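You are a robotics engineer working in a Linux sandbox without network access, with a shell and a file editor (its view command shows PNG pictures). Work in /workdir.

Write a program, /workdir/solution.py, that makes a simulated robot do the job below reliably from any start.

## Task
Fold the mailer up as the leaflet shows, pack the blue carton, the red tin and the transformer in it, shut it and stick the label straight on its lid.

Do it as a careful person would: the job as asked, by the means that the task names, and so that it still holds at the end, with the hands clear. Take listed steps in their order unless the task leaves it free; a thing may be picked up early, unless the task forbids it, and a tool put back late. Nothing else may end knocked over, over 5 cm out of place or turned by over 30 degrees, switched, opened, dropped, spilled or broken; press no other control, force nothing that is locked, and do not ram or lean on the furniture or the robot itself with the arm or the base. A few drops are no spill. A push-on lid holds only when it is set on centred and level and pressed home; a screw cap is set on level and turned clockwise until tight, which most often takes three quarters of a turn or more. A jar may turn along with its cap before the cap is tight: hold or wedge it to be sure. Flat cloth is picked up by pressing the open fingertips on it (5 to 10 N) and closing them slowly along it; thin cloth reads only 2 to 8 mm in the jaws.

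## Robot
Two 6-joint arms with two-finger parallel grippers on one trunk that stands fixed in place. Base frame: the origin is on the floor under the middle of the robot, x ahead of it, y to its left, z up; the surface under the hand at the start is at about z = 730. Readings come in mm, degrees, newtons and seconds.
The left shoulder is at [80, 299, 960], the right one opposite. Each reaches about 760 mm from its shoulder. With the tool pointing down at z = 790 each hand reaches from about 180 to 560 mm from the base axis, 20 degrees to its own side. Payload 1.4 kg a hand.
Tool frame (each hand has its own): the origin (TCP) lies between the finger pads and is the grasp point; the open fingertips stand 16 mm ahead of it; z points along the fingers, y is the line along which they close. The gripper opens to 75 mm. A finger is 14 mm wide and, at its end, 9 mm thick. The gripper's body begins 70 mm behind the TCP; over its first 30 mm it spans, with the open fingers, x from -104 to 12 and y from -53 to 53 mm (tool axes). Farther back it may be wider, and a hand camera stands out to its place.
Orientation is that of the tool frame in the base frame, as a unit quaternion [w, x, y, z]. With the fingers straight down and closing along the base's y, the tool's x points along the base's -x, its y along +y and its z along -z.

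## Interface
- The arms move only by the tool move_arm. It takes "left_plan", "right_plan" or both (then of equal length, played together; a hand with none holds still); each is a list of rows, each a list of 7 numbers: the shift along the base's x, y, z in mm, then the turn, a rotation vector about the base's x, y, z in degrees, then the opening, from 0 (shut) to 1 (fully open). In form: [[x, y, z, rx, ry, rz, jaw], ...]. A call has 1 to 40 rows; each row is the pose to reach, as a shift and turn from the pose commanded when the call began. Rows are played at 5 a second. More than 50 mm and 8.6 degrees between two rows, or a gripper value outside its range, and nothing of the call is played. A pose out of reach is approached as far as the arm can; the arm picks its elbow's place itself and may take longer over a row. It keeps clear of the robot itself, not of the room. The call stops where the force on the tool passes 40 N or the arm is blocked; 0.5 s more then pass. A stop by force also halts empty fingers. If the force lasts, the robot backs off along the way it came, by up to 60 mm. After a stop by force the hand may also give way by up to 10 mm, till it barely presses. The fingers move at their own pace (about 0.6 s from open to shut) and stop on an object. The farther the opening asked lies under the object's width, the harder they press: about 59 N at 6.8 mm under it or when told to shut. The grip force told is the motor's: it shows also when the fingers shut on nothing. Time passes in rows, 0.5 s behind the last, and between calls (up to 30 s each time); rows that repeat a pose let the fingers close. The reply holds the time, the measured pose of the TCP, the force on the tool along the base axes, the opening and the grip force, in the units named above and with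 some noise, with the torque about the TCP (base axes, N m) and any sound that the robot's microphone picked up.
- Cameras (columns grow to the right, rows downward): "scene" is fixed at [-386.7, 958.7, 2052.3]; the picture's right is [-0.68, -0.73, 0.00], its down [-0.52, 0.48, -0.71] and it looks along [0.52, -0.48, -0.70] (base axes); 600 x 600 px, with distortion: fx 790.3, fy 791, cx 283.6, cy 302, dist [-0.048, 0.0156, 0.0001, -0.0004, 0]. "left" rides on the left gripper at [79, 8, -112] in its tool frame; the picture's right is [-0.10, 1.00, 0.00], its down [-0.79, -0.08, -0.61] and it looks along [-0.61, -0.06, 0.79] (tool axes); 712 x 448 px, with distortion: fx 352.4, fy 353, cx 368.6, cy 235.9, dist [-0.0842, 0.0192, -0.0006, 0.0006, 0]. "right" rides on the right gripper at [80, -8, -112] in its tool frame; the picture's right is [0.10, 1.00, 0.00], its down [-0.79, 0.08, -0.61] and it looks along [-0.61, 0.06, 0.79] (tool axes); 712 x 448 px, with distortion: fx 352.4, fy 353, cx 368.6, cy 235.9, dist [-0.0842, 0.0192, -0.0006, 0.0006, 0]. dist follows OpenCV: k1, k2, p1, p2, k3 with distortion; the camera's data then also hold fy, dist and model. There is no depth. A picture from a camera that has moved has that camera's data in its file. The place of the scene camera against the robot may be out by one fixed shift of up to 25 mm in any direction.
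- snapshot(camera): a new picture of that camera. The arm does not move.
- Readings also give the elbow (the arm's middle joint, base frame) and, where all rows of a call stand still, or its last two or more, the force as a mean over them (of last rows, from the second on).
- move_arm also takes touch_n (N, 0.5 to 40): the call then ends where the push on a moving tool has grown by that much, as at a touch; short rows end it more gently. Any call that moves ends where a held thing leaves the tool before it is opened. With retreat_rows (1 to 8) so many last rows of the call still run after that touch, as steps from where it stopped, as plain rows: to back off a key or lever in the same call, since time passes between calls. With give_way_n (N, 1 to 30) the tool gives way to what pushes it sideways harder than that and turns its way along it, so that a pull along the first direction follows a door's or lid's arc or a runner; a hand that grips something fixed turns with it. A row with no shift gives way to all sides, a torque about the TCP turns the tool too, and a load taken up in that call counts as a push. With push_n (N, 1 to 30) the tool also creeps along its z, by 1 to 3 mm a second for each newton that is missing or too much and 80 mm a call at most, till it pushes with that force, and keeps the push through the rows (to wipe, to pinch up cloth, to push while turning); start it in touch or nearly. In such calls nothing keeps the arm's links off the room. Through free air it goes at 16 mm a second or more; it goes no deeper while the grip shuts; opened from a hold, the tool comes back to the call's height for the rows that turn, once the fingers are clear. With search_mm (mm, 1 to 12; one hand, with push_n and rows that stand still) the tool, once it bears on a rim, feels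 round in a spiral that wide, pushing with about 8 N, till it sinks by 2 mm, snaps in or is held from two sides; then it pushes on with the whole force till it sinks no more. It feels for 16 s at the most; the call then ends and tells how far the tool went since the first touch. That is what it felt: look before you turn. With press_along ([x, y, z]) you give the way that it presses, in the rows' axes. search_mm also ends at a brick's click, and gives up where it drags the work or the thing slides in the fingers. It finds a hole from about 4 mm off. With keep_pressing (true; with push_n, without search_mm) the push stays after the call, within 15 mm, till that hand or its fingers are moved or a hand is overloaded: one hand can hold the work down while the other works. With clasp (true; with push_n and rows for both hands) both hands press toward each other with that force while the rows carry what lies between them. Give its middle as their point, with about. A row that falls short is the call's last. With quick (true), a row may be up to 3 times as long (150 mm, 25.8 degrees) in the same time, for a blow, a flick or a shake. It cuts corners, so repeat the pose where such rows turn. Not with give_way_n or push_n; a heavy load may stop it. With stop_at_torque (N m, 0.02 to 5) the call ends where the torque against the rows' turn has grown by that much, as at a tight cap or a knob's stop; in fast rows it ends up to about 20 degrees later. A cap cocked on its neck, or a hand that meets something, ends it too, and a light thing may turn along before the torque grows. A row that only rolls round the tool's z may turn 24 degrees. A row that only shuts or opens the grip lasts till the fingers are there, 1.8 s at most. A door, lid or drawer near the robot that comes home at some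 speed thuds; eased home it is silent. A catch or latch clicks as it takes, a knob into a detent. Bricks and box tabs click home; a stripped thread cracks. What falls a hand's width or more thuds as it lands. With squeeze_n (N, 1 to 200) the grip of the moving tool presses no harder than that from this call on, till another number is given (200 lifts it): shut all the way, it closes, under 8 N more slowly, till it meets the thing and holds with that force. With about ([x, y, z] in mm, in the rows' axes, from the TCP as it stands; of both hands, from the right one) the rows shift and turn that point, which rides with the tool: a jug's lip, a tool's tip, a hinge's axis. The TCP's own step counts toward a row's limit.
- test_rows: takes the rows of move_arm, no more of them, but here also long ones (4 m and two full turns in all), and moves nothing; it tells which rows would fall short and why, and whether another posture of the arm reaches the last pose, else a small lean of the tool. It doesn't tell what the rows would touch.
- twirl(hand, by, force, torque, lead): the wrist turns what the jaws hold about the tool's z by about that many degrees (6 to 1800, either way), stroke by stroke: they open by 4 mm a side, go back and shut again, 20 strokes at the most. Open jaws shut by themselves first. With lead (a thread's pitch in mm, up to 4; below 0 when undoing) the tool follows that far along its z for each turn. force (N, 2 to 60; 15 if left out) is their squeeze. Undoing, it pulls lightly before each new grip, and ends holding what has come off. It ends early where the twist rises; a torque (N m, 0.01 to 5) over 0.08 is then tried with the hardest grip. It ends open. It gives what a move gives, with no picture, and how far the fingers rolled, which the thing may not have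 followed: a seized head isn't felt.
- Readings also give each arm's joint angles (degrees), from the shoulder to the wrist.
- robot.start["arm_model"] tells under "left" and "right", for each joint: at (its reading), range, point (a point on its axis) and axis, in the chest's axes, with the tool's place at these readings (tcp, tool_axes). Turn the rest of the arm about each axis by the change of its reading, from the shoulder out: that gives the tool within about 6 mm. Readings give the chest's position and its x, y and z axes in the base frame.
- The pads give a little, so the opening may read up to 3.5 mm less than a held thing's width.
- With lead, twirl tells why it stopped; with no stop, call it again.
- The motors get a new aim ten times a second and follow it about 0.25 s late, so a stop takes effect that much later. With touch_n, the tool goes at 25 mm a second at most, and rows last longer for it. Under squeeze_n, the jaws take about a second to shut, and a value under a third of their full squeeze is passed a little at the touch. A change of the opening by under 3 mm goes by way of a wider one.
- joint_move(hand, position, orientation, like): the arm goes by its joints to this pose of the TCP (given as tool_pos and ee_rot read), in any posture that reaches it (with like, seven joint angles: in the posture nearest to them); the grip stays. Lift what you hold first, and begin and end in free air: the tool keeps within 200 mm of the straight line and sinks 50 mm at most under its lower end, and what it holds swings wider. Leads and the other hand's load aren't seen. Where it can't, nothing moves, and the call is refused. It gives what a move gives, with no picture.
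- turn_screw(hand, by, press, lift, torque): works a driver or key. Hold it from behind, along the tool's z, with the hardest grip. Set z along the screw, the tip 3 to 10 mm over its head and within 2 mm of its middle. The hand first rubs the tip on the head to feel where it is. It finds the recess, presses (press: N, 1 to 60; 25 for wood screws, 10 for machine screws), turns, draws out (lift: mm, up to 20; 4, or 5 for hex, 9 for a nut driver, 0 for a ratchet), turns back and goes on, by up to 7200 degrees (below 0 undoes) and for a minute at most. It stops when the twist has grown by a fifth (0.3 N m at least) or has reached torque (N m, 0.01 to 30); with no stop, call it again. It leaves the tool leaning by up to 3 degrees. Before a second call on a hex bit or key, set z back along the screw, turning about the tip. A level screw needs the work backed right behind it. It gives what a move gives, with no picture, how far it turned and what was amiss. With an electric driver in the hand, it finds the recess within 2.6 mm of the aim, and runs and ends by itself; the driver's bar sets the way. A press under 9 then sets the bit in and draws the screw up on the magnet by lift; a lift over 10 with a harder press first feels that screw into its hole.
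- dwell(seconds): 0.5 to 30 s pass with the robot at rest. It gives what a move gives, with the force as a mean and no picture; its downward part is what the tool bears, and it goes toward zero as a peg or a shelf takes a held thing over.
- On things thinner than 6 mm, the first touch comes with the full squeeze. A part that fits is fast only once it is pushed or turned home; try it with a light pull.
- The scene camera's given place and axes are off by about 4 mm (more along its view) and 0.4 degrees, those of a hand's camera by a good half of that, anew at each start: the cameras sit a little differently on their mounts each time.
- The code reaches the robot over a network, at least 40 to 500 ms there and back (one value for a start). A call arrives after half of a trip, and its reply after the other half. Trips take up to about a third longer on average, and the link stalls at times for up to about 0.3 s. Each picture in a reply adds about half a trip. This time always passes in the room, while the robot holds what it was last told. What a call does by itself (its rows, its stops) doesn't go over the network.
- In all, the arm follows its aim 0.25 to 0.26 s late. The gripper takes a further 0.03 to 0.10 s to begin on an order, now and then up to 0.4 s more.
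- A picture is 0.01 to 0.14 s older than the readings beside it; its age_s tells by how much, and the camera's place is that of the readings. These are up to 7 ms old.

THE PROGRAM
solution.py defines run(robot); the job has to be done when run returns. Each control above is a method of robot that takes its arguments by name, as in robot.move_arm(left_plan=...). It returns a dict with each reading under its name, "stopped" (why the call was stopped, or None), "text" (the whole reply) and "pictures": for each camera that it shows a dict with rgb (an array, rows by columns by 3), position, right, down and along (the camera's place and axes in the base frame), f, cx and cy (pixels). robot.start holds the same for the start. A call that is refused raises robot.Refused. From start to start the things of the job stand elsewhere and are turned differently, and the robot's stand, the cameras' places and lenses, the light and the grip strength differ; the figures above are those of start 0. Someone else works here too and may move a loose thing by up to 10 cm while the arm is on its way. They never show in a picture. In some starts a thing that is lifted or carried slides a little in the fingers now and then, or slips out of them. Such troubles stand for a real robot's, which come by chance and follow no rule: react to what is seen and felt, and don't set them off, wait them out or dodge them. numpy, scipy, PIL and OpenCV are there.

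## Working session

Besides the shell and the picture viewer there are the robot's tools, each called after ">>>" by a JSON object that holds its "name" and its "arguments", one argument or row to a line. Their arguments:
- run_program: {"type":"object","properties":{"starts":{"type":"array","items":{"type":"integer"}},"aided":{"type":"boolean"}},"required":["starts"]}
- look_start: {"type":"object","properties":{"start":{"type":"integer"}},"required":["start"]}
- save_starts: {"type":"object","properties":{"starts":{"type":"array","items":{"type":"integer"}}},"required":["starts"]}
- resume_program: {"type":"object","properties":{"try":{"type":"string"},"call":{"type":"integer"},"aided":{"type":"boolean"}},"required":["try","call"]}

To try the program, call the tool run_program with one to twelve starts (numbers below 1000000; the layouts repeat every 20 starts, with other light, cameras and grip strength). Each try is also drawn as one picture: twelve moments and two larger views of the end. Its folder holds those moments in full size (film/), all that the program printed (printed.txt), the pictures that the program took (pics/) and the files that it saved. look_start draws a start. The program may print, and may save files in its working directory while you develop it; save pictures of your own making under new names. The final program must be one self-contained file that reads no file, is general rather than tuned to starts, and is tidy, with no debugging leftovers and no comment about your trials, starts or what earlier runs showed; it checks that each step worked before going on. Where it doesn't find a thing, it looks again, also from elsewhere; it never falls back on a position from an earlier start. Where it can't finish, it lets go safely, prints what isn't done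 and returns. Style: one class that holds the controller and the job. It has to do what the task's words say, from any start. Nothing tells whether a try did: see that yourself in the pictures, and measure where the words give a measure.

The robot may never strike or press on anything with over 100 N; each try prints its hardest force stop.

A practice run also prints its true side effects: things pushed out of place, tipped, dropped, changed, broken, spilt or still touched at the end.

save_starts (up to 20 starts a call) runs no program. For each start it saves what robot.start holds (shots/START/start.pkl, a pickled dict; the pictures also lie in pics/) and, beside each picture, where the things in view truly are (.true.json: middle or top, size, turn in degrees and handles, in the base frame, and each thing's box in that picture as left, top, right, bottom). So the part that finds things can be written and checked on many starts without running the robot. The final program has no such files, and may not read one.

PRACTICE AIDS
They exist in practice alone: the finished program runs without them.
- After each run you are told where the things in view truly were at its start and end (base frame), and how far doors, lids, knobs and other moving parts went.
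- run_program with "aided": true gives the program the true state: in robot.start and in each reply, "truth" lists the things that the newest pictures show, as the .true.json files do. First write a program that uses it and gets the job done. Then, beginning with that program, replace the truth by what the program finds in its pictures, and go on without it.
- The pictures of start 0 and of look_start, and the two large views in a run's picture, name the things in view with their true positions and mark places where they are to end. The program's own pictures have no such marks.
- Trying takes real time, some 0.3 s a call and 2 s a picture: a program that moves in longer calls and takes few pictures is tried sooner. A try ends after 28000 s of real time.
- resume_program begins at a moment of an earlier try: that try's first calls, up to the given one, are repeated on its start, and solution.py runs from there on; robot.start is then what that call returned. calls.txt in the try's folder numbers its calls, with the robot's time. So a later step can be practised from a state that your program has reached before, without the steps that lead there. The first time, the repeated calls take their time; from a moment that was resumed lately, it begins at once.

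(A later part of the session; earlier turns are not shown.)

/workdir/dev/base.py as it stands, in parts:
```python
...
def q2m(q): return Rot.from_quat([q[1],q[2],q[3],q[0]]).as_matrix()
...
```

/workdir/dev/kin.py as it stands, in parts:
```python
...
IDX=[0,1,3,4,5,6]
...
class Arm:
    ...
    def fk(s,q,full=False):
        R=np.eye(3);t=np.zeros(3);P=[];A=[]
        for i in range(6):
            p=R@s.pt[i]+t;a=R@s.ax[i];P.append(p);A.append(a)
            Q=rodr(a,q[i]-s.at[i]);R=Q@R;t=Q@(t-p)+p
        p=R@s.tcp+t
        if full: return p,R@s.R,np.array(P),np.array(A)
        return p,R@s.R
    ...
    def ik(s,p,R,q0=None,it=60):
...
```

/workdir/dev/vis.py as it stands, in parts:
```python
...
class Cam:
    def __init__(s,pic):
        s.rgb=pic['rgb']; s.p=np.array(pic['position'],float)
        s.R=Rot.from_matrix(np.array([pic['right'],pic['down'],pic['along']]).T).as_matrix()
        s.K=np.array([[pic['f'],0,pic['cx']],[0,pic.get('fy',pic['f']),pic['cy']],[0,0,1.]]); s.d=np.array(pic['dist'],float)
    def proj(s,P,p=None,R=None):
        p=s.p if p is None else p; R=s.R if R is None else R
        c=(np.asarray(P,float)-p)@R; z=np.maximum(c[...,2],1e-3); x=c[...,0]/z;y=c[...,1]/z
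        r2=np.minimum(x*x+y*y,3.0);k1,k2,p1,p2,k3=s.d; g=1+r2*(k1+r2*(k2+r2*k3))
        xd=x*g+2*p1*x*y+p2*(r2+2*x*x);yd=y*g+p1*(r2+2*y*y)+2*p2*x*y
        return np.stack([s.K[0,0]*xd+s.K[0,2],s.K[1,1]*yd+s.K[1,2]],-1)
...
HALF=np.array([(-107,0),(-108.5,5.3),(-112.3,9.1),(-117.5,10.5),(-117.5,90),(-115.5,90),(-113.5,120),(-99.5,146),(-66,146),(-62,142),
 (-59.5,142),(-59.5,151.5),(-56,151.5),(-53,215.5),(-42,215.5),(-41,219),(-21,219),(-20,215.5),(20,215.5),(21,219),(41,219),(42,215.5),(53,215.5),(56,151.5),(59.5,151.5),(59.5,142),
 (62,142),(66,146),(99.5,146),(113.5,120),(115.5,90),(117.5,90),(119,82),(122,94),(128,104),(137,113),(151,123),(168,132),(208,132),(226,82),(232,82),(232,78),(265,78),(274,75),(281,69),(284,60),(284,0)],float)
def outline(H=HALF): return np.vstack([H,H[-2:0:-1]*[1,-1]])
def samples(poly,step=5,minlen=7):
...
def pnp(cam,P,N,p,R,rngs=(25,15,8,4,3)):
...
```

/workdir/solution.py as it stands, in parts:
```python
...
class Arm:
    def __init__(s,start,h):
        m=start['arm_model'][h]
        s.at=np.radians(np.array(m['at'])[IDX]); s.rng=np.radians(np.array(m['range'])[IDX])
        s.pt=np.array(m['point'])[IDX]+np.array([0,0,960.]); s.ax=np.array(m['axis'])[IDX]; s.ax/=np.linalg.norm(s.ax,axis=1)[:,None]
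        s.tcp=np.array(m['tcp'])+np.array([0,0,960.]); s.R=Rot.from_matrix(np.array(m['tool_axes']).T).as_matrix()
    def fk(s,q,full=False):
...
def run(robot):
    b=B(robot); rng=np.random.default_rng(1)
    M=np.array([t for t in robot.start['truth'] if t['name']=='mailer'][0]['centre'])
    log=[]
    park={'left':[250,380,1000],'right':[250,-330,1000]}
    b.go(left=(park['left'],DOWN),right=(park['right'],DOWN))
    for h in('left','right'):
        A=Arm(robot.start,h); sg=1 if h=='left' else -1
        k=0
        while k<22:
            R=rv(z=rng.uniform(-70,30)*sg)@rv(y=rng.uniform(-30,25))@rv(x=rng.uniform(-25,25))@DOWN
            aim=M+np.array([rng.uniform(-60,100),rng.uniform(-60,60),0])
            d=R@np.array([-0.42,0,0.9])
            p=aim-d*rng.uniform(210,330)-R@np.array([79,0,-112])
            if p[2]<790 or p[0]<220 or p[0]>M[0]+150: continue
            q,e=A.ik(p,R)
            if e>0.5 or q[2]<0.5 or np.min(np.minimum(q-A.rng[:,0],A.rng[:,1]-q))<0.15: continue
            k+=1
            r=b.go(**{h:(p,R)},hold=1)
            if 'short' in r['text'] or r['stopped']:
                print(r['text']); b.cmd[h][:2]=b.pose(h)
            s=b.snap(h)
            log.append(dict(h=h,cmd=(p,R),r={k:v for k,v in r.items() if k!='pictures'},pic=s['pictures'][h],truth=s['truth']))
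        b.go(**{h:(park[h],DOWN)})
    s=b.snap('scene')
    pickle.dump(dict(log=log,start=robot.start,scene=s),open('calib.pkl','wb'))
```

```bash
cd /workdir; cat > /tmp/b.py <<'E'
import sys;sys.path.insert(0,'dev')
from vis import *;from kin import *;from base import q2m
np.set_printoptions(precision=2,suppress=True,linewidth=170)
H=HALF.copy()
DD=[(pickle.load(open('runs/005_start9/calib.pkl','rb')),(324,65)),(pickle.load(open('runs/005_start4/calib.pkl','rb')),(374,165))]
P2,N2,I=samples(outline(H)); 
if np.sum(P2*N2)<0: N2=-N2
res=pickle.load(open('/tmp/res.pkl','rb'));k=0
out=[]
for D,c in DD:
  P=np.c_[P2+c,np.full(len(P2),743.6)];N=np.c_[N2,0*P2[:,0]]
  for h in('left','right'):
    A=Arm(D['start'],h);obs=[];qprev=None
    for l in D['log']:
        if l['h']!=h: continue
        cam=Cam(l['pic']); p,R=res[k][:2];k+=1
        p,R,e,n,g,r=pnp(cam,P,N,p,R,(3,))
        def f(x): return np.sum((cam.proj(P[g],p+x[:3],Rot.from_rotvec(x[3:]).as_matrix()@R)-e[g])*n[g],1)
        J=np.array([(f(np.eye(6)[i]*1e-4)-f(np.zeros(6)))/1e-4 for i in range(6)]).T/np.sqrt(g.sum())
        L=np.linalg.cholesky(J.T@J).T
        q=np.radians(np.array(l['r'][h+'_joint angles'])[IDX])
        tp,tR=np.array(l['r'][h+'_tool_pos']),q2m(l['r'][h+'_ee_rot'])
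        obs.append(dict(q=q,cp=cam.p,cR=cam.R,p=p,R=R,L=L,tp=tp,tR=tR,dq=np.sign(q-qprev) if qprev is not None else q*0,qc=A.ik(*l['cmd'],q)[0]));qprev=q
    out.append((h,A,obs))
pickle.dump(out,open('/tmp/obs.pkl','wb'))
E
python3 /tmp/b.py; cat > /tmp/c.py <<'E'
import sys;sys.path.insert(0,'dev')
from vis import *;from kin import *
np.set_printoptions(precision=2,suppress=True,linewidth=170)
out=pickle.load(open('/tmp/obs.pkl','rb'))
def grav(A,q):
    p,R,P,Ax=A.fk(q,True)
    ms=[(1,(P[1]+P[2])/2,1.3),(2,(P[2]+P[3])/2,1.0),(3,P[4],.45),(4,P[5],.4),(5,p-R[:,2]*90,.75)]
    return np.array([sum(Ax[j]@np.cross((c-P[j])/1000,[0,0,-9.81*m]) for i,c,m in ms if i>=j) for j in range(6)])
for h,A,obs in out:
    print('==',h)
    for name in ['off','off+mount','off+mount+base','off+mount+grav','off+mount+base+grav','off+mount+base+grav+play','off+mount+base+grav+sgn','off+mount+base+gain+grav']:
        parts=name.split('+'); rows=[];rhs=[];lay=[];TT=[]
        for o in obs:
            p,R,P,Ax=A.fk(o['q'],True); cp=o['cp']
            Jq=np.vstack([np.cross(Ax,cp-P).T,Ax.T])*np.pi/180
            g=grav(A,o['q']);b={}
            b['off']=Jq;b['grav']=Jq*g;b['play']=Jq*o['dq'];b['gain']=Jq*(o['q']-A.at);b['sgn']=Jq*np.tanh(g/.1)
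            Z=np.zeros((3,3))
            b['mount']=np.block([[R,Z],[Z,R*np.pi/180]])
            b['base']=np.block([[np.eye(3),np.cross(np.eye(3),cp-P[0]).T*np.pi/180],[Z,np.eye(3)*np.pi/180]])
            M=np.hstack([b[k] for k in parts]); d=np.r_[o['p']-cp,Rot.from_matrix(o['R']@o['cR'].T).as_rotvec()]
            rows.append(o['L']@M);rhs.append(o['L']@d);TT.append((M,d))
        M=np.vstack(rows);d=np.concatenate(rhs)
        pri=np.concatenate([{'off':[2]*6,'mount':[2]*3+[.3]*3,'base':[3]*3+[.5]*3,'grav':[.2,.2,.2,.5,.5,.5],'play':[.3]*6,'sgn':[.5]*6,'gain':[1]*6}[k] for k in parts])
        x=np.linalg.solve(M.T@M+np.diag((.15/pri)**2),M.T@d)
        rr=np.array([dd-MM@x for MM,dd in TT]);rr[:,3:]*=57.3
        print(name,'px rms %.2f'%np.sqrt(np.sum((M@x-d)**2)/len(obs)),'pose sd',rr.std(0))
        if name in('off+mount','off+mount+base+grav+play','off+mount+base+grav+sgn'):
            for i,k in enumerate(parts): print('      ',k,x[6*i:6*i+6])
    print(' cmd-read',np.degrees(np.array([o['qc']-o['q'] for o in obs])*np.array([o['dq'] for o in obs])).mean(0),np.median(np.degrees(np.array([o['qc']-o['q'] for o in obs])),0))
E
python3 /tmp/c.py
```

```text
== left
off px rms 2.24 pose sd [1.97 2.15 2.44 0.23 0.19 0.16]
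off+mount px rms 1.67 pose sd [1.57 1.54 1.8  0.31 0.25 0.21]
       off [ 0.1  -0.22  1.11 -2.79 -1.73 -2.75]
       mount [ 3.13 -2.39 -2.86 -0.24 -0.57  0.26]
off+mount+base px rms 1.01 pose sd [1.41 1.23 0.69 0.19 0.21 0.17]
off+mount+grav px rms 1.18 pose sd [1.71 1.52 1.39 0.28 0.26 0.17]
off+mount+base+grav px rms 0.84 pose sd [1.41 1.04 0.62 0.14 0.17 0.16]
off+mount+base+grav+play px rms 0.77 pose sd [1.35 1.16 0.59 0.15 0.18 0.15]
       off [-0.42  0.1   0.08 -2.99 -1.66 -3.27]
       mount [ 0.81 -1.69  0.15  0.01 -0.15  0.2 ]
       base [-8.01 -0.65  4.    0.26 -0.36  0.03]
       grav [0.   0.02 0.09 0.4  0.33 0.74]
       play [-0.07 -0.03 -0.03 -0.02 -0.08 -0.1 ]
off+mount+base+grav+sgn px rms 0.84 pose sd [1.4  1.03 0.62 0.13 0.17 0.16]
       off [-0.38 -0.08  0.13 -3.13 -1.68 -3.2 ]
       mount [ 0.73 -2.12  0.25 -0.09 -0.07  0.24]
       base [-7.43 -0.43  4.11  0.21 -0.35  0.02]
       grav [ 0.    0.03  0.12  0.36  0.57 -0.31]
       sgn [ 0.   -0.01  0.01  0.01 -0.03  0.08]
off+mount+base+gain+grav px rms 0.78 pose sd [1.45 1.14 0.58 0.15 0.19 0.16]
 cmd-read [0.01 0.1  0.04 0.11 0.19 0.23] [-0.02  0.18 -0.14 -0.01  0.03 -0.08]
== right
off px rms 1.99 pose sd [1.25 1.72 0.85 0.23 0.24 0.18]
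off+mount px rms 1.15 pose sd [1.28 1.75 0.59 0.18 0.24 0.18]
       off [-0.08  0.45  0.22 -0.54  0.5   2.76]
       mount [ 1.22 -0.9  -5.12  0.14 -0.43  0.08]
off+mount+base px rms 1.08 pose sd [1.27 1.79 0.6  0.2  0.24 0.17]
off+mount+grav px rms 1.09 pose sd [1.12 1.61 0.55 0.16 0.21 0.17]
off+mount+base+grav px rms 1.04 pose sd [1.27 1.75 0.74 0.18 0.26 0.17]
off+mount+base+grav+play px rms 0.79 pose sd [1.25 1.7  0.65 0.18 0.26 0.15]
       off [-0.25  0.71 -0.58 -1.24  0.42  2.54]
       mount [ 0.57 -1.37 -3.35  0.18 -0.03  0.14]
       base [-2.95  0.5   3.23  0.18 -0.33 -0.02]
       grav [ 0.    0.01  0.22 -0.03  1.13 -0.73]
       play [-0.09 -0.01  0.04  0.02 -0.05 -0.08]
off+mount+base+grav+sgn px rms 1.01 pose sd [1.25 1.73 0.66 0.19 0.24 0.17]
       off [-0.26  0.58 -0.25 -1.03  0.46  2.54]
       mount [ 0.54 -1.48 -3.27  0.1  -0.1   0.15]
       base [-3.04  0.59  2.53  0.08 -0.29 -0.02]
       grav [ 0.    0.    0.13 -0.06  0.51 -0.78]
       sgn [ 0.    0.04 -0.02  0.08  0.09  0.12]
off+mount+base+gain+grav px rms 1.01 pose sd [1.2  1.7  0.85 0.19 0.25 0.16]
 cmd-read [0.76 1.06 1.39 0.4  0.9  1.  ] [ 0.14 -0.08 -0.04 -0.18  0.25  0.23]
== left
off px rms 4.35 pose sd [2.03 2.91 3.94 0.34 0.31 0.27]
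off+mount px rms 2.72 pose sd [2.16 2.84 2.62 0.56 0.29 0.28]
       off [-0.62 -0.09  0.88 -2.76 -2.98 -0.11]
       mount [ 7.27  1.31 -6.16 -0.54 -0.91 -0.02]
off+mount+base px rms 0.80 pose sd [1.47 2.29 0.68 0.3  0.14 0.27]
off+mount+grav px rms 1.41 pose sd [2.6  2.07 2.11 0.27 0.51 0.31]
off+mount+base+grav px rms 0.74 pose sd [1.39 2.03 0.67 0.25 0.14 0.28]
off+mount+base+grav+play px rms 0.67 pose sd [1.32 2.14 0.66 0.27 0.13 0.27]
       off [-0.72  0.18  0.   -3.58 -3.16 -0.29]
       mount [ 0.62  0.57 -3.89 -0.51 -0.   -0.05]
       base [-12.11   4.43   1.19   0.34  -0.51   0.04]
       grav [0.   0.02 0.08 0.19 0.32 0.58]
       play [-0.06 -0.   -0.03  0.02 -0.06 -0.04]
off+mount+base+grav+sgn px rms 0.70 pose sd [1.4  2.12 0.62 0.27 0.15 0.29]
       off [-0.68 -0.46  0.11 -3.14 -3.13 -0.25]
       mount [ 0.13  0.61 -4.55 -0.43  0.01 -0.03]
       base [-11.91   4.66  -1.42   0.4   -0.42   0.04]
       grav [ 0.    0.06  0.02  0.03 -0.04  0.11]
       sgn [ 0.   -0.03  0.01  0.13  0.04  0.1 ]
off+mount+base+gain+grav px rms 0.73 pose sd [1.46 2.07 0.67 0.26 0.14 0.29]
 cmd-read [0.03 0.07 0.07 0.16 0.2  0.27] [ 0.06  0.06 -0.07  0.09 -0.02  0.1 ]
== right
off px rms 1.76 pose sd [1.42 0.96 0.98 0.22 0.14 0.14]
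off+mount px rms 1.14 pose sd [1.26 0.95 0.66 0.12 0.14 0.14]
       off [ 1.16 -0.15  0.33 -1.71  2.67  0.31]
       mount [ 1.18  1.22 -4.18  0.13 -0.45 -0.07]
off+mount+base px rms 1.01 pose sd [1.16 0.89 0.81 0.11 0.14 0.15]
off+mount+grav px rms 1.08 pose sd [1.16 0.96 0.65 0.11 0.13 0.14]
off+mount+base+grav px rms 0.97 pose sd [1.16 0.73 0.8  0.08 0.16 0.14]
off+mount+base+grav+play px rms 0.80 pose sd [1.11 0.78 0.78 0.09 0.17 0.13]
       off [ 0.51 -0.79  0.68 -2.24  2.65 -0.18]
       mount [ 0.9   0.51 -2.49 -0.02 -0.23 -0.07]
       base [-6.48  3.31  4.64 -0.34  0.07  0.03]
       grav [ 0.    0.05 -0.05  0.31  0.81 -0.36]
       play [-0.1  -0.04  0.01  0.03 -0.12 -0.03]
off+mount+base+grav+sgn px rms 0.94 pose sd [1.15 0.71 0.81 0.09 0.16 0.14]
       off [ 0.74 -1.19  0.87 -0.65  2.63  0.11]
       mount [ 0.53  0.37 -1.77  0.02 -0.11 -0.07]
       base [-4.29  2.94  1.15 -0.24 -0.12  0.05]
       grav [ 0.    0.05 -0.05  0.37  0.59  0.23]
       sgn [ 0.   -0.07  0.05 -1.33  0.11  0.01]
off+mount+base+gain+grav px rms 0.96 pose sd [1.2  0.66 0.83 0.08 0.16 0.14]
 cmd-read [0.04 0.16 0.1  0.01 0.24 0.31] [-0.    0.09 -0.03  0.04 -0.01  0.18]
```

```bash
cd /workdir
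cat > dev/core.py <<'E'
"""Folds a roll-end mailer, packs three goods in it, shuts it and labels it."""
import cv2
import numpy as np
from scipy.optimize import least_squares
from scipy.spatial.transform import Rotation

HANDS = ("left", "right")
SIDE = {"left": 1, "right": -1}
JOINTS = [0, 1, 3, 4, 5, 6]
DOWN = np.diag([-1.0, 1.0, -1.0])
TIP = 16.0
BOARD_Z = 741.0
CARD = 2.6
HALF_BLANK = [
    (-107, 0), (-108.5, 5.3), (-112.3, 9.1), (-117.5, 10.5), (-117.5, 90), (-115.5, 90),
    (-113.5, 120), (-99.5, 146), (-66, 146), (-62, 142), (-60.5, 142), (-60.5, 151.5),
    (-56.7, 151.5), (-53.7, 215.6), (-42, 215.6), (-41, 218.3), (-21, 218.3), (-20, 215.6),
    (20, 215.6), (21, 218.3), (41, 218.3), (42, 215.6), (53.7, 215.6), (56.7, 151.5),
    (60.5, 151.5), (60.5, 142), (62, 142), (66, 146), (99.5, 146), (113.5, 120), (115.5, 90),
    (117.5, 90), (119, 82), (122, 94), (128.2, 103.9), (137.3, 112.6), (151.3, 122.6),
    (168, 131.8), (208.1, 131.8), (226.2, 82), (232, 82), (232, 78), (265, 78), (274, 75),
    (281, 69), (284, 60), (284, 0)]


class Packer:
    class Failed(Exception):
        """A step of the job could not be done."""

    def __init__(self, robot):
        self.robot = robot
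        self.state = robot.start
        self.chest = np.array(robot.start["chest position"], float)
        self.model = {h: self.read_model(robot.start["arm_model"][h]) for h in HANDS}
        self.error = {h: np.zeros(18) for h in HANDS}
        self.command = {h: self.read_pose(h) for h in HANDS}
        self.jaw = {h: 1.0 for h in HANDS}
        self.views = []
        self.box = None

    # ---- geometry

    @staticmethod
    def turn(x=0.0, y=0.0, z=0.0):
        return Rotation.from_rotvec([x, y, z], degrees=True).as_matrix()

    @staticmethod
    def turn_between(a, b):
        """The rotation vector, in degrees, that takes orientation a to b."""
        return Rotation.from_matrix(b @ a.T).as_rotvec(degrees=True)

    @staticmethod
    def about(axis, angle):
        x, y, z = axis
        k = np.array([[0, -z, y], [z, 0, -x], [-y, x, 0]])
        return np.eye(3) + np.sin(angle) * k + (1 - np.cos(angle)) * k @ k

    @staticmethod
    def unit(v):
        v = np.asarray(v, float)
        return v / (np.linalg.norm(v, axis=-1, keepdims=True) + 1e-12)

    # ---- the arms' kinematics

    def read_model(self, m):
        return dict(
            at=np.radians(m["at"])[JOINTS], range=np.radians(m["range"])[JOINTS],
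            point=np.array(m["point"])[JOINTS] + self.chest,
            axis=self.unit(np.array(m["axis"])[JOINTS]), tcp=np.array(m["tcp"]) + self.chest,
            axes=Rotation.from_matrix(np.array(m["tool_axes"]).T).as_matrix())

    def read_pose(self, hand):
        w, x, y, z = self.state[hand + "_ee_rot"]
        return (np.array(self.state[hand + "_tool_pos"], float),
                Rotation.from_quat([x, y, z, w]).as_matrix())

    def chain(self, hand, q):
        """The tool's pose and each joint's point and axis at these angles."""
        m = self.model[hand]
        rot, shift, points, axes = np.eye(3), np.zeros(3), [], []
        for point, axis, angle in zip(m["point"], m["axis"], q - m["at"]):
            point, axis = rot @ point + shift, rot @ axis
            step = self.about(axis, angle)
            rot, shift = step @ rot, step @ (shift - point) + point
            points.append(point)
            axes.append(axis)
        return rot @ m["tcp"] + shift, rot @ m["axes"], np.array(points), np.array(axes)

    def solve(self, hand, pos, rot, q):
        """Joint angles for a pose, searched from q, and what is left of the error."""
        limits = self.model[hand]["range"]
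        for _ in range(60):
            p, r, points, axes = self.chain(hand, q)
            miss = np.r_[pos - p, np.radians(self.turn_between(r, rot)) * 200]
            if np.linalg.norm(miss) < 0.03:
                break
            jac = np.vstack([np.cross(axes, p - points).T, 200 * axes.T])
            step = np.linalg.solve(jac.T @ jac + 25 * np.eye(6), jac.T @ miss)
            q = np.clip(q + step * min(1, 0.3 / np.abs(step).max()), limits[:, 0], limits[:, 1])
        return q, np.linalg.norm(miss)

    def joints(self, hand):
        q = np.radians(self.state[hand + "_joint angles"])[JOINTS]
        return self.solve(hand, *self.read_pose(hand), q)[0]

    def true_pose(self, hand, q, error=None):
        """Where the tool really is at these joint readings."""
        error = self.error[hand] if error is None else error
        pos, rot = self.chain(hand, q + np.radians(error[:6]))[:2]
        base, lean = self.model[hand]["point"][0], self.turn(*error[9:12])
        return lean @ (pos - base) + base + error[6:9], lean @ rot

    def true_joints(self, hand, pos, rot, q):
        """The joint readings at which the tool really has this pose, and the miss."""
        error = self.error[hand]
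        base, lean = self.model[hand]["point"][0], self.turn(*error[9:12])
        offset = np.radians(error[:6])
        q, miss = self.solve(hand, lean.T @ (pos - base - error[6:9]) + base, lean.T @ rot, q + offset)
        return q - offset, miss

    def pose(self, hand):
        return self.true_pose(hand, self.joints(hand))

    def aim(self, hand):
        """The true pose that the hand is now commanded to."""
        return self.true_pose(hand, self.solve(hand, *self.command[hand], self.joints(hand))[0])

    def tip(self, hand):
        pos, rot = self.pose(hand)
        return pos + TIP * rot[:, 2]

    def reaches(self, hand, pos, rot, margin=4.0):
        q, miss = self.true_joints(hand, pos, rot, self.model[hand]["at"])
        limits = self.model[hand]["range"]
        room = np.degrees(np.minimum(q - limits[:, 0], limits[:, 1] - q))
        return miss < 0.5 and room.min() > margin and q[2] > np.radians(25)

    # ---- motion

    def move(self, left=None, right=None, step=35.0, hold=0, **options):
        """Takes one hand or both through lists of true poses (position, orientation, opening)."""
        paths = {h: p for h, p in zip(HANDS, (left, right)) if p}
        last = {h: (*self.aim(h), self.jaw[h]) for h in paths}
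        joints = {h: self.joints(h) for h in paths}
        rows = []
        for k in range(max(map(len, paths.values()))):
            goal = {h: p[min(k, len(p) - 1)] for h, p in paths.items()}
            turns = {h: self.turn_between(last[h][1], goal[h][1]) for h in paths}
            count = int(np.ceil(max(max(np.linalg.norm(goal[h][0] - last[h][0]) / step,
                                        np.linalg.norm(turns[h]) / 7.5, 0.5) for h in paths)))
            for share in np.arange(1, count + 1) / count:
                row = {}
                for h in paths:
                    pos = last[h][0] + share * (goal[h][0] - last[h][0])
                    rot = self.turn(*(share * turns[h])) @ last[h][1]
                    joints[h] = self.true_joints(h, pos, rot, joints[h])[0]
                    row[h] = (*self.chain(h, joints[h])[:2], goal[h][2])
                rows.append(row)
            last = goal
        rows += rows[-1:] * hold
        while rows:
            if not self.play(rows[:40], **options):
                return False
            rows = rows[40:]
        return True

    def play(self, rows, **options):
        plans = {}
        for h in rows[0]:
            pos, rot = self.command[h]
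            plans[h + "_plan"] = [
                [float(v) for v in (*(row[h][0] - pos), *self.turn_between(rot, row[h][1]), row[h][2])]
                for row in rows]
        self.state = self.robot.move_arm(**plans, **options)
        whole = not self.state["stopped"] and "out of reach" not in self.state["text"]
        for h in rows[0]:
            self.command[h] = rows[-1][h][:2] if whole else self.read_pose(h)
            self.jaw[h] = rows[-1][h][2]
        return whole

    def at(self, tip, rot, jaw=0.0):
        """The waypoint that puts the fingertips at this place."""
        return np.asarray(tip, float) - TIP * rot[:, 2], rot, jaw

    def settle(self, hand, goal, tolerance=0.6, tries=3):
        """Goes to a waypoint in free air and takes out what the soft joints leave of the way."""
        pos, rot, jaw = goal
        self.move(**{hand: [goal]}, hold=1)
        for _ in range(tries):
            now, aim = self.pose(hand), self.aim(hand)
            if np.linalg.norm(pos - now[0]) < tolerance:
                break
            self.move(**{hand: [(aim[0] + 0.8 * (pos - now[0]), aim[1], jaw)]}, hold=1)

    def park_pose(self, hand):
        return np.array([270.0, SIDE[hand] * 340 + 50, 1000.0]), DOWN, self.jaw[hand]

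    # ---- cameras

    def look(self, camera):
        return self.view(camera, self.robot.snapshot(camera=camera)["pictures"][camera])

    def view(self, camera, picture):
        """A picture with its lens, its corrected pose and its colour measures."""
        rgb = picture["rgb"].astype(np.float32)
        axes = np.array([picture["right"], picture["down"], picture["along"]]).T
        view = dict(
            camera=camera, rgb=rgb, dist=np.array(picture["dist"], float),
            focal=np.array([picture["f"], picture.get("fy", picture["f"])]),
            centre=np.array([picture["cx"], picture["cy"]]),
            pos=np.array(picture["position"], float), rot=Rotation.from_matrix(axes).as_matrix(),
            redness=np.log((rgb[..., 0] + 8) / (rgb[..., 1] + 8)),
            warmth=rgb[..., 0] - 0.5 * (rgb[..., 1] + rgb[..., 2]))
        if camera in HANDS:
            pos, rot = self.read_pose(camera)
            view["q"] = self.joints(camera)
            pos, rot = self.chain(camera, view["q"])[:2]
            view["mount"] = rot.T @ (view["pos"] - pos), rot.T @ view["rot"]
            view["pos"], view["rot"] = self.camera_pose(view)
        return view

    def camera_pose(self, view, error=None):
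        error = self.error[view["camera"]] if error is None else error
        pos, rot = self.true_pose(view["camera"], view["q"], error)
        offset, axes = view["mount"]
        return pos + rot @ (offset + error[12:15]), rot @ self.turn(*error[15:18]) @ axes

    @staticmethod
    def project(view, points, pose=None):
        pos, rot = pose or (view["pos"], view["rot"])
        c = (np.asarray(points, float) - pos) @ rot
        x, y = (c[..., i] / np.maximum(c[..., 2], 1e-3) for i in (0, 1))
        k1, k2, p1, p2, k3 = view["dist"]
        r2 = np.minimum(x * x + y * y, 3.0)
        gain = 1 + r2 * (k1 + r2 * (k2 + r2 * k3))
        u = x * gain + 2 * p1 * x * y + p2 * (r2 + 2 * x * x)
        v = y * gain + p1 * (r2 + 2 * y * y) + 2 * p2 * x * y
        return np.stack([u, v], -1) * view["focal"] + view["centre"]

    @staticmethod
    def sample(image, pixels):
        pixels = np.clip(pixels, -99, 9999).astype(np.float32)
        return cv2.remap(image, pixels[..., 0], pixels[..., 1], cv2.INTER_LINEAR)

    def plan_view(self, view, image, xs, ys, z):
        """The picture as seen from above, on a grid in the level plane at height z."""
        x, y = np.meshgrid(xs, ys, indexing="ij")
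        return self.sample(image, self.project(view, np.stack([x, y, np.full(x.shape, z)], -1)))

    # ---- the flat blank as a calibration target

    @staticmethod
    def blank_outline():
        half = np.array(HALF_BLANK, float)
        return np.vstack([half, half[-2:0:-1] * [1, -1]])

    def placed(self, points, box=None):
        """Points of the mailer's own frame in the room."""
        x, y, yaw = self.box if box is None else box
        return np.asarray(points, float) @ self.turn(z=yaw).T + [x, y, BOARD_Z]

    def blank_marks(self):
        """Points along the blank's outline and the outward direction at each."""
        outline = np.c_[self.blank_outline(), np.full(len(self.blank_outline()), CARD)]
        points, normals = [], []
        for a, b in zip(outline, np.roll(outline, -1, 0)):
            length, along = np.linalg.norm(b - a), self.unit(b - a)
            count = int((length - 3) / 5) if length > 9 else 0
            for s in 1.5 + (np.arange(count) + 0.5) / max(count, 1) * (length - 3):
                points.append(a + s * along)
                normals.append([-along[1], along[0], 0])
        return np.array(points), np.array(normals)

    def spot_blank(self, views):
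        """A rough place of the flat blank: the best match of its shape, card inside, mat around."""
        cell = 4.0
        xs, ys = np.arange(0, 950, cell), np.arange(-350, 600, cell)
        evidence = sum(np.clip(self.plan_view(v, v["redness"], xs, ys, BOARD_Z + CARD) / 0.2, -1, 1)
                       for v in views)
        best = (-np.inf, None)
        for yaw in range(-30, 31, 3):
            corners = self.blank_outline() @ self.turn(z=yaw)[:2, :2].T / cell + [45, 70]
            shape = np.zeros((130, 140), np.uint8)
            cv2.fillPoly(shape, [np.round(corners[:, ::-1]).astype(np.int32)], 1)
            kernel = np.ones((11, 11), np.uint8)
            rim, ring = shape - cv2.erode(shape, kernel), cv2.dilate(shape, kernel) - shape
            pattern = rim / rim.sum() - ring / ring.sum()
            score = cv2.matchTemplate(evidence, pattern.astype(np.float32), cv2.TM_CCORR)
            i, j = np.unravel_index(score.argmax(), score.shape)
            best = max(best, (score[i, j], (xs[i + 45], ys[j + 70], float(yaw))))
        return np.array(best[1]), best[0]

    def card_edges(self, view, points, normals, pose, reach):
        """Where card meets mat near these model points: pixels, their normals, and which count."""
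        pixels = self.project(view, points, pose)
        along = self.unit(self.project(view, points + np.cross(normals, [0, 0, 0.5]), pose) - pixels)
        across = along[:, ::-1] * [1, -1]
        across *= np.sign(np.sum(across * (self.project(view, points + normals / 2, pose) - pixels), 1))[:, None]
        steps = np.arange(-reach - 6, reach + 6.01, 0.5)
        grid = pixels[:, None] + steps[None, :, None] * across[:, None]
        red, warm = (sum(self.sample(view[key], grid + k * along[:, None]) for k in (-1, 0, 1)) / 3
                     for key in ("redness", "warmth"))
        i = np.arange(12, len(steps) - 12)
        drop = warm[:, i - 2] - warm[:, i + 2]
        score = drop * ((red[:, i - 6] > 0.12) & (np.minimum(red[:, i + 8], red[:, i + 12]) < -0.08))
        rows, peak = np.arange(len(points)), np.clip(score.argmax(1), 1, len(i) - 2)
        before, top, after = (drop[rows, peak + k] for k in (-1, 0, 1))
        shift = steps[i][peak] + np.clip((before - after) / np.minimum(before - 2 * top + after, -1e-6), -2, 2) / 4
        size = np.array(view["redness"].shape[::-1])
        ahead = self.unit(points - pose[0]) @ pose[1][:, 2] > 0.5
        good = (score[rows, peak] > 6) & ahead & np.all((pixels > 8) & (pixels < size - 8), axis=1)
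        return pixels + shift[:, None] * across, across, good

    def match_blank(self, view, box):
        """Adds the blank's edges to a view; tells whether enough of them agree."""
        marks, normals = self.blank_marks()
        points, normals = self.placed(marks, box), normals @ self.turn(z=box[2]).T
        pos, rot = view["pos"], view["rot"]
        for reach in (30, 20, 12, 6, 3):
            found, across, good = self.card_edges(view, points, normals, (pos, rot), reach)
            if good.sum() < 40:
                return False

            def misfit(x):
                pixels = self.project(view, points[good], (pos + x[:3], self.turn(*x[3:]) @ rot))
                pull = x * np.repeat([1, 3], 3) * (0.01 if reach < 10 else 0.1)
                return np.r_[np.sum((pixels - found[good]) * across[good], 1), pull]

            fit = least_squares(misfit, np.zeros(6), loss="cauchy", f_scale=max(0.5, reach / 5))
            pos, rot = pos + fit.x[:3], self.turn(*fit.x[3:]) @ rot
        close = np.abs(fit.fun[:-6]) < 1.2
        view["edges"] = marks[good][close], found[good][close], across[good][close]
        return close.sum() >= 50 and close.mean() > 0.8

    def fit_arms(self):
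        """Fits both arms' errors and the blank's place to all matched views."""
        spread = np.r_[0.4, 0.4, 0.4, 3, 3, 3, 8, 8, 8, 0.3, 0.3, 0.3, 1.5, 1.5, 2, 0.25, 0.25, 0.25]
        prior = np.r_[spread, spread, 100, 100, 30]
        start = np.r_[self.error["left"], self.error["right"], self.box]
        centre = np.r_[np.zeros(36), self.box]

        def per_view(x):
            for view in self.views:
                marks, found, across = view["edges"]
                pose = self.camera_pose(view, x[:18] if view["camera"] == "left" else x[18:36])
                pixels = self.project(view, self.placed(marks, x[36:]), pose)
                yield np.sum((pixels - found) * across, 1) / np.sqrt(len(marks))

        fit = least_squares(lambda x: np.concatenate([*per_view(x), 0.25 * (x - centre) / prior]),
                            start, x_scale=prior, max_nfev=12)
        self.error, self.box = {"left": fit.x[:18], "right": fit.x[18:36]}, fit.x[36:]
        return np.array([np.linalg.norm(r) for r in per_view(fit.x)])

    def gaze(self, target, rot, distance):
        """The waypoint from which a hand's camera sees the target just beyond the fingertips."""
        return target - rot @ (np.array([79, 0, -112]) + distance * np.array([-0.42, 0, 0.91])), rot, 1.0

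    def calibrate(self):
        views = [self.view(c, p) for c, p in self.robot.start["pictures"].items()]
        self.box, _ = self.spot_blank(views)
        self.move(**{h: [self.park_pose(h)] for h in HANDS})
        for hand in HANDS:
            s = SIDE[hand]
            for yaw, pitch, roll, ahead, distance in (
                    (0, 10, 0, 10, 320), (-40, 5, 0, 20, 290), (-80, -15, 0, 20, 260), (-50, -30, -20, 60, 240),
                    (0, -20, -25, 90, 240), (35, 0, -30, 30, 260), (0, 15, 10, 0, 230), (-30, 0, 25, 20, 250),
                    (0, -30, 0, 130, 230)):
                for back in (0, 20, 40, 60, 80):
                    rot = self.turn(z=s * yaw) @ self.turn(y=pitch) @ self.turn(x=s * roll) @ DOWN
                    goal = self.gaze(self.placed([ahead - back, s * (20 + back), 0]), rot, distance)
                    if self.reaches(hand, *goal[:2]):
                        break
                else:
                    continue
                self.move(**{hand: [goal]}, hold=1)
                view = self.look(hand)
                if self.match_blank(view, self.box):
                    self.views.append(view)
                    if sum(v["camera"] == hand for v in self.views) in (1, 3):
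                        self.fit_arms()
            self.move(**{hand: [self.park_pose(hand)]})
        return self.fit_arms()
E
cat > dev/devkit.py <<'E'


import pickle, os, sys
np.set_printoptions(precision=1, suppress=True, linewidth=170)
SHORT = {'mailer front wall':'F','mailer back wall':'B','mailer lid':'lid','mailer tuck flap':'flap','mailer left lid wing':'wL','mailer right lid wing':'wR',
 'mailer left front ear':'eFL','mailer right front ear':'eFR','mailer left back ear':'eBL','mailer right back ear':'eBR',
 'mailer left outer wall':'oL','mailer left wall top':'tL','mailer left inner wall':'iL','mailer right outer wall':'oR','mailer right wall top':'tR','mailer right inner wall':'iR'}
class Dev(Packer):
    KEEP = ('error', 'command', 'jaw', 'box', 'model', 'chest')
    def save(self, name):
        pickle.dump({k: v for k, v in self.__dict__.items() if k not in ('robot', 'state', 'views')}, open(name + '.pkl', 'wb'))
        print('saved', name, 'clock', self.state['clock'])
    def load(self, path):
        self.__dict__.update(pickle.load(open(path, 'rb')))
    def play(self, rows, **o):
        ok = super().play(rows, **o)
        extra = [l for l in self.state['text'].split('\n') if not l.startswith(('clock', 'left_', 'right_', 'chest', 'left joints', 'right joints'))]
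        if extra and any(extra): print('   !', self.state['clock'], ' | '.join(extra)[:260])
        return ok
    def truth(self, snap=None):
        r = self.robot.snapshot(camera=snap) if snap else self.state
        return {t['name']: t for t in r.get('truth', [])}
    def show(self, tag='', snap=None, hands=()):
        T = self.truth(snap); s = '%s t=%.1f' % (tag, self.state['clock'])
        if 'mailer' in T: s += ' M%s y%g t%g' % (np.array(T['mailer']['centre']).astype(int).tolist(), T['mailer']['yaw'] + 90, T['mailer']['tilt'])
        s += ' ' + ' '.join('%s=%d' % (v, T[k]['now']) for k, v in SHORT.items() if k in T and abs(T[k]['now']) >= 1)
        for h in hands:
            a = self.aim(h); loc = lambda p: (p - self.placed([0, 0, 0])) @ self.turn(z=self.box[2])
            s += ' %s tip%s lag%s F%s w%.1f' % (h[0], loc(self.tip(h)), a[0] + TIP * a[1][:, 2] - self.tip(h), np.array(self.state[h + '_wrist_force']), self.state[h + '_width'])
        print(s)
E
cat > dev/build.sh <<'E'
#!/bin/bash
cd /workdir; cat dev/core.py dev/devkit.py $1 > solution.py; python3 -m py_compile solution.py
E
chmod +x dev/build.sh
cat > dev/e1.py <<'E'
def run(robot):
    import time
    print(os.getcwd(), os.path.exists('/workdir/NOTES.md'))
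    d = Dev(robot); t=time.process_time()
    r = d.calibrate()
    print('cpu',time.process_time()-t,'res', np.round(r,2).tolist(), 'box', d.box)
    for h in HANDS: print(h, d.error[h])
    d.save('cal')
    # touch the board with shut fingers
    for h in HANDS:
        s=SIDE[h]
        for R in (DOWN, d.turn(x=-s*30)@DOWN):
            d.settle(h, d.at(d.placed([-100, s*190, 15]), R))
            for z in (5,0,-4,-8,-16):
                d.move(**{h:[d.at(d.placed([-100, s*190, z]), R)]}, step=3, hold=2)
                d.show('z%d'%z, hands=[h])
            d.move(**{h:[d.at(d.placed([-100, s*190, 40]), R)]})
        d.move(**{h:[d.park_pose(h)]})
E
dev/build.sh dev/e1.py
```

```text
(no output)
```

>>> {"name": "run_program", "arguments": {
  "starts": [9],
  "aided": true
}}

```text
start 9: the program ran to its end; ended at 101 s after 76 calls; force stops 0; side effects: none; picture: runs/006_start9/film.png
truly, at the start (base frame, mm): mailer middle [324.0, 65.0, 742.0], turned -90.0 degrees; blue carton middle [545.0, 303.0, 752.0], turned 91.0 degrees; mailer inside top [328.0, 65.0, 744.0], turned -90.0 degrees; red tin middle [370.0, 329.0, 751.0], turned -144.0 degrees; transformer middle [545.0, 369.0, 752.0], turned 177.0 degrees; label middle [492.0, -210.0, 816.0], turned -90.0 degrees; mailer right front ear middle [237.0, -51.0, 742.0], turned to -0.0 degrees (shut 90.0, open 0.0); mailer right outer wall middle [324.0, -58.0, 742.0], turned to 0.0 degrees (shut 90.0, open 0.0); mailer right wall top middle [324.0, -90.0, 742.0], turned to -0.0 degrees (shut 90.0, open 0.0); mailer right inner wall middle [324.0, -122.0, 742.0], turned to -0.0 degrees (shut 90.0, open 0.0); mailer left inner wall middle [324.0, 252.0, 742.0], turned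 to -0.0 degrees (shut 90.0, open 0.0); mailer front wall middle [236.0, 65.0, 742.0], turned to 0.0 degrees (shut 90.0, open 0.0); mailer left wall top middle [324.0, 220.0, 742.0], turned to -0.0 degrees (shut 90.0, open 0.0); mailer right back ear middle [411.0, -51.0, 742.0], turned to 0.0 degrees (shut 90.0, open 0.0); mailer left outer wall middle [324.0, 187.0, 742.0], turned to 0.0 degrees (shut 90.0, open 0.0); packing board middle [394.0, 65.0, 735.0], turned -90.0 degrees
truly, at the end (base frame, mm): mailer middle [324.0, 65.0, 742.0], turned -90.0 degrees; blue carton middle [545.0, 303.0, 752.0], turned 91.0 degrees; mailer inside top [328.0, 65.0, 744.0], turned -90.0 degrees; transformer middle [545.0, 369.0, 752.0], turned 177.0 degrees; label middle [492.0, -210.0, 816.0], turned -90.0 degrees; mailer left inner wall middle [324.0, 252.0, 742.0], turned to 0.0 degrees (shut 90.0, open 0.0); mailer left wall top middle [324.0, 220.0, 742.0], turned to 0.0 degrees (shut 90.0, open 0.0); mailer right inner wall middle [324.0, -122.0, 742.0], turned to 0.0 degrees (shut 90.0, open 0.0); mailer left outer wall middle [324.0, 187.0, 742.0], turned to -0.0 degrees (shut 90.0, open 0.0); mailer left front ear middle [237.0, 181.0, 742.0], turned to -0.0 degrees (shut 90.0, open 0.0); mailer right wall top middle [324.0, -90.0, 742.0], turned to 0.0 degrees (shut 90.0, open 0.0); cable reeler supply drum middle [70.0, 680.0, 1030.0], turned to 0.0 degrees (shut 0.0, open 360.0); mailer right outer wall middle [324.0, -58.0, 742.0], turned to -0.0 degrees (shut 90.0, open 0.0); mailer right front ear middle [237.0, -51.0, 742.0], turned to -0.0 degrees (shut 90.0, open 0.0); label feeder middle [530.0, -210.0, 778.0], turned -90.0 degrees; mailer left back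 ear middle [411.0, 181.0, 742.0], turned to 0.0 degrees (shut 90.0, open 0.0)
truly, parts that move: mailer right front ear turns from 90 (shut) to 0 (open) degrees: -0 at the start, -0 to -0 on the way, -0 at the end; mailer right outer wall turns from 90 (shut) to 0 (open) degrees: 0 at the start, 0 to 0 on the way, -0 at the end; mailer right wall top turns from 90 (shut) to 0 (open) degrees: -0 at the start, -0 to -0 on the way, 0 at the end; mailer right inner wall turns from 90 (shut) to 0 (open) degrees: -0 at the start, -0 to -0 on the way, 0 at the end; mailer left inner wall turns from 90 (shut) to 0 (open) degrees: -0 at the start, -0 to -0 on the way, 0 at the end; mailer front wall turns from 90 (shut) to 0 (open) degrees: 0 at the start, 0 to 0 on the way, 0 at the end; mailer left wall top turns from 90 (shut) to 0 (open) degrees: -0 at the start, -0 to -0 on the way, 0 at the end; mailer right back ear turns from 90 (shut) to 0 (open) degrees: 0 at the start, 0 to 0 on the way, 0 at the end
(row 2: the arm would meet the robot's body; short by 5.0 mm and 1.0 degrees)
z-8 t=73.0 M[324, 65, 742] y0 t0  l tip[-100.1  190.3   13.8] lag[0. 0. 0.] F[1.1 0.3 4.5] w0.0
   ! 74.1 left hand out of reach, approached as far as the arm can: row 2 (row 2: the arm would meet the robot's body; short by 5.0 mm and 1.0 degrees)
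z-16 t=74.1 M[324, 65, 742] y0 t0  l tip[-100.1  190.3   13.8] lag[0. 0. 0.] F[0.8 0.1 3.7] w0.0
z5 t=82.5 M[324, 65, 742] y0 t0  r tip[-100.2 -189.2    5.8] lag[ 0.2 -0.8 -0.8] F[ 0.1 -0.3  1.1] w0.0
z0 t=83.9 M[324, 65, 742] y0 t0  r tip[-100.8 -189.7    0.4] lag[ 0.8 -0.3 -0.4] F[-0.8 -0.5  1.7] w0.0
z-4 t=85.4 M[324, 65, 742] y0 t0  r tip[-100.7 -189.7   -4. ] lag[ 0.7 -0.3 -0. ] F[ 0.7 -0.6  1.3] w0.0
z-8 t=86.8 M[324, 65, 742] y0 t0  r tip[-100.7 -190.5   -5. ] lag[ 0.7  0.5 -3. ] F[ 0.2 -0.8 11.1] w0.0
   ! 87.9 right hand out of reach, approached as far as the arm can: row 2 (row 2: the arm would meet the robot's body; short by 5.0 mm and 0.0 degrees)
z-16 t=87.9 M[324, 65, 742] y0 t0  r tip[-100.7 -190.4   -5. ] lag[0. 0. 0.] F[ 0.6 -0.3 11.6] w0.0
   ! 90.3 right hand out of reach, approached as far as the arm can: row 4 (row 4: the arm would meet the robot's body; short by 4.0 mm and 4.0 degrees)
   ! 94.4 right hand out of reach, approached as far as the arm can: row 2 (row 2: the arm would meet the robot's body; short by 5.0 mm and 2.0 degrees)
z5 t=94.4 M[324, 65, 742] y0 t0  r tip[ -99.2 -190.7   14.7] lag[0. 0. 0.] F[-0.2 -0.6  1.6] w0.0
   ! 95.5 right hand out of reach, approached as far as the arm can: row 2 (row 2: the arm would meet the robot's body; short by 5.0 mm and 2.0 degrees)
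z0 t=95.5 M[324, 65, 742] y0 t0  r tip[ -99.2 -190.7   14.7] lag[0. 0. 0.] F[0.3 0.3 0.1] w0.0
   ! 96.3 right hand out of reach, approached as far as the arm can: row 1 (row 1: the arm would meet the robot's body; short by 3.0 mm and 1.0 degrees)
z-4 t=96.3 M[324, 65, 742] y0 t0  r tip[ -99.3 -190.7   14.6] lag[0. 0. 0.] F[ 0.8 -0.2  0.1] w0.0
   ! 97.2 right hand out of reach, approached as far as the arm can: row 1 (row 1: the arm would meet the robot's body; short by 3.0 mm and 1.0 degrees)
z-8 t=97.2 M[324, 65, 742] y0 t0  r tip[ -99.3 -190.7   14.6] lag[0. 0. 0.] F[1.2 1.  0.5] w0.0
   ! 98.1 right hand out of reach, approached as far as the arm can: row 1 (row 1: the arm would meet the robot's body; short by 3.0 mm and 0.0 degrees)
z-16 t=98.1 M[324, 65, 742] y0 t0  r tip[ -99.3 -190.7   14.6] lag[0. 0. 0.] F[-0.5 -0.8  1. ] w0.0
```

```bash
cd /workdir; cat $(ls -d runs/*| tail -1)/printed.txt | cut -c1-200
```

```text
/workdir/runs/006_start9 True
cpu 3.8549410230000003 res [0.75, 0.87, 0.46, 1.4, 0.78, 0.58, 0.65, 0.66, 0.61, 0.62, 1.07, 0.84, 0.93, 0.47, 0.6, 0.53, 0.91, 1.08] box [329.3  64.4  -0.4]
left [-0.3  0.   0.7 -3.1 -1.8 -3.6 -2.1 -1.7  2.2  0.5 -0.2  0.2 -0.2 -2.1 -2.5  0.  -0.2  0.1]
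right [-0.3  0.   0.2 -0.5  0.4  2.8  2.1  1.7 -1.9 -0.5  0.  -0.2 -0.  -1.1 -6.8 -0.1 -0.3  0.1]
saved cal clock 52.5
z5 t=57.8 M[324, 65, 742] y0 t0  l tip[-100.   189.8    5.7] lag[ 0.   0.2 -0.7] F[0.1 0.  1. ] w0.0
z0 t=59.2 M[324, 65, 742] y0 t0  l tip[-100.6  189.6    0.1] lag[ 0.6  0.4 -0. ] F[1.1 0.9 1.7] w0.0
z-4 t=60.7 M[324, 65, 742] y0 t0  l tip[-101.   190.    -1.8] lag[ 1.   0.  -2.2] F[-0.2 -0.2 13.5] w0.0
z-8 t=62.1 M[324, 65, 742] y0 t0  l tip[-103.2  190.8   -2.3] lag[ 3.2 -0.9 -5.7] F[ 1.4  0.1 25.9] w0.0
   ! 63.1 left hand out of reach, approached as far as the arm can: row 2 (row 2: the arm would meet the robot's body; short by 5.0 mm and 0.0 degrees)
z-16 t=63.1 M[324, 65, 742] y0 t0  l tip[-103.2  190.8   -2.3] lag[0. 0. 0.] F[ 1.9 -0.5 26.9] w0.0
   ! 70.0 left hand out of reach, approached as far as the arm can: row 2 (row 2: the arm would meet the robot's body; short by 5.0 mm and 0.0 degrees)
z5 t=70.0 M[324, 65, 742] y0 t0  l tip[-100.1  190.3   13.8] lag[0. 0. 0.] F[0.9 0.5 5. ] w0.0
   ! 71.0 left hand out of reach, approached as far as the arm can: row 2 (row 2: the arm would meet the robot's body; short by 6.0 mm and 1.0 degrees)
z0 t=71.0 M[324, 65, 742] y0 t0  l tip[-100.1  190.3   13.8] lag[0. 0. 0.] F[ 0.8 -0.5  4.7] w0.0
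   ! 72.0 left hand out of reach, approached as far as the arm can: row 2 (row 2: the arm would meet the robot's body; short by 5.0 mm and 1.0 degrees)
z-4 t=72.0 M[324, 65, 742] y0 t0  l tip[-100.1  190.3   13.8] lag[0. 0. 0.] F[ 0.5 -0.7  5. ] w0.0
   ! 73.0 left hand out of reach, approached as far as the arm can: row 2 (row 2: the arm would meet the robot's body; short by 5.0 mm and 1.0 degrees)
z-8 t=73.0 M[324, 65, 742] y0 t0  l tip[-100.1  190.3   13.8] lag[0. 0. 0.] F[1.1 0.3 4.5] w0.0
   ! 74.1 left hand out of reach, approached as far as the arm can: row 2 (row 2: the arm would meet the robot's body; short by 5.0 mm and 1.0 degrees)
z-16 t=74.1 M[324, 65, 742] y0 t0  l tip[-100.1  190.3   13.8] lag[0. 0. 0.] F[0.8 0.1 3.7] w0.0
z5 t=82.5 M[324, 65, 742] y0 t0  r tip[-100.2 -189.2    5.8] lag[ 0.2 -0.8 -0.8] F[ 0.1 -0.3  1.1] w0.0
z0 t=83.9 M[324, 65, 742] y0 t0  r tip[-100.8 -189.7    0.4] lag[ 0.8 -0.3 -0.4] F[-0.8 -0.5  1.7] w0.0
z-4 t=85.4 M[324, 65, 742] y0 t0  r tip[-100.7 -189.7   -4. ] lag[ 0.7 -0.3 -0. ] F[ 0.7 -0.6  1.3] w0.0
z-8 t=86.8 M[324, 65, 742] y0 t0  r tip[-100.7 -190.5   -5. ] lag[ 0.7  0.5 -3. ] F[ 0.2 -0.8 11.1] w0.0
   ! 87.9 right hand out of reach, approached as far as the arm can: row 2 (row 2: the arm would meet the robot's body; short by 5.0 mm and 0.0 degrees)
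z-16 t=87.9 M[324, 65, 742] y0 t0  r tip[-100.7 -190.4   -5. ] lag[0. 0. 0.] F[ 0.6 -0.3 11.6] w0.0
   ! 90.3 right hand out of reach, approached as far as the arm can: row 4 (row 4: the arm would meet the robot's body; short by 4.0 mm and 4.0 degrees)
   ! 94.4 right hand out of reach, approached as far as the arm can: row 2 (row 2: the arm would meet the robot's body; short by 5.0 mm and 2.0 degrees)
z5 t=94.4 M[324, 65, 742] y0 t0  r tip[ -99.2 -190.7   14.7] lag[0. 0. 0.] F[-0.2 -0.6  1.6] w0.0
   ! 95.5 right hand out of reach, approached as far as the arm can: row 2 (row 2: the arm would meet the robot's body; short by 5.0 mm and 2.0 degrees)
z0 t=95.5 M[324, 65, 742] y0 t0  r tip[ -99.2 -190.7   14.7] lag[0. 0. 0.] F[0.3 0.3 0.1] w0.0
   ! 96.3 right hand out of reach, approached as far as the arm can: row 1 (row 1: the arm would meet the robot's body; short by 3.0 mm and 1.0 degrees)
z-4 t=96.3 M[324, 65, 742] y0 t0  r tip[ -99.3 -190.7   14.6] lag[0. 0. 0.] F[ 0.8 -0.2  0.1] w0.0
   ! 97.2 right hand out of reach, approached as far as the arm can: row 1 (row 1: the arm would meet the robot's body; short by 3.0 mm and 1.0 degrees)
z-8 t=97.2 M[324, 65, 742] y0 t0  r tip[ -99.3 -190.7   14.6] lag[0. 0. 0.] F[1.2 1.  0.5] w0.0
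   ! 98.1 right hand out of reach, approached as far as the arm can: row 1 (row 1: the arm would meet the robot's body; short by 3.0 mm and 0.0 degrees)
z-16 t=98.1 M[324, 65, 742] y0 t0  r tip[ -99.3 -190.7   14.6] lag[0. 0. 0.] F[-0.5 -0.8  1. ] w0.0
```

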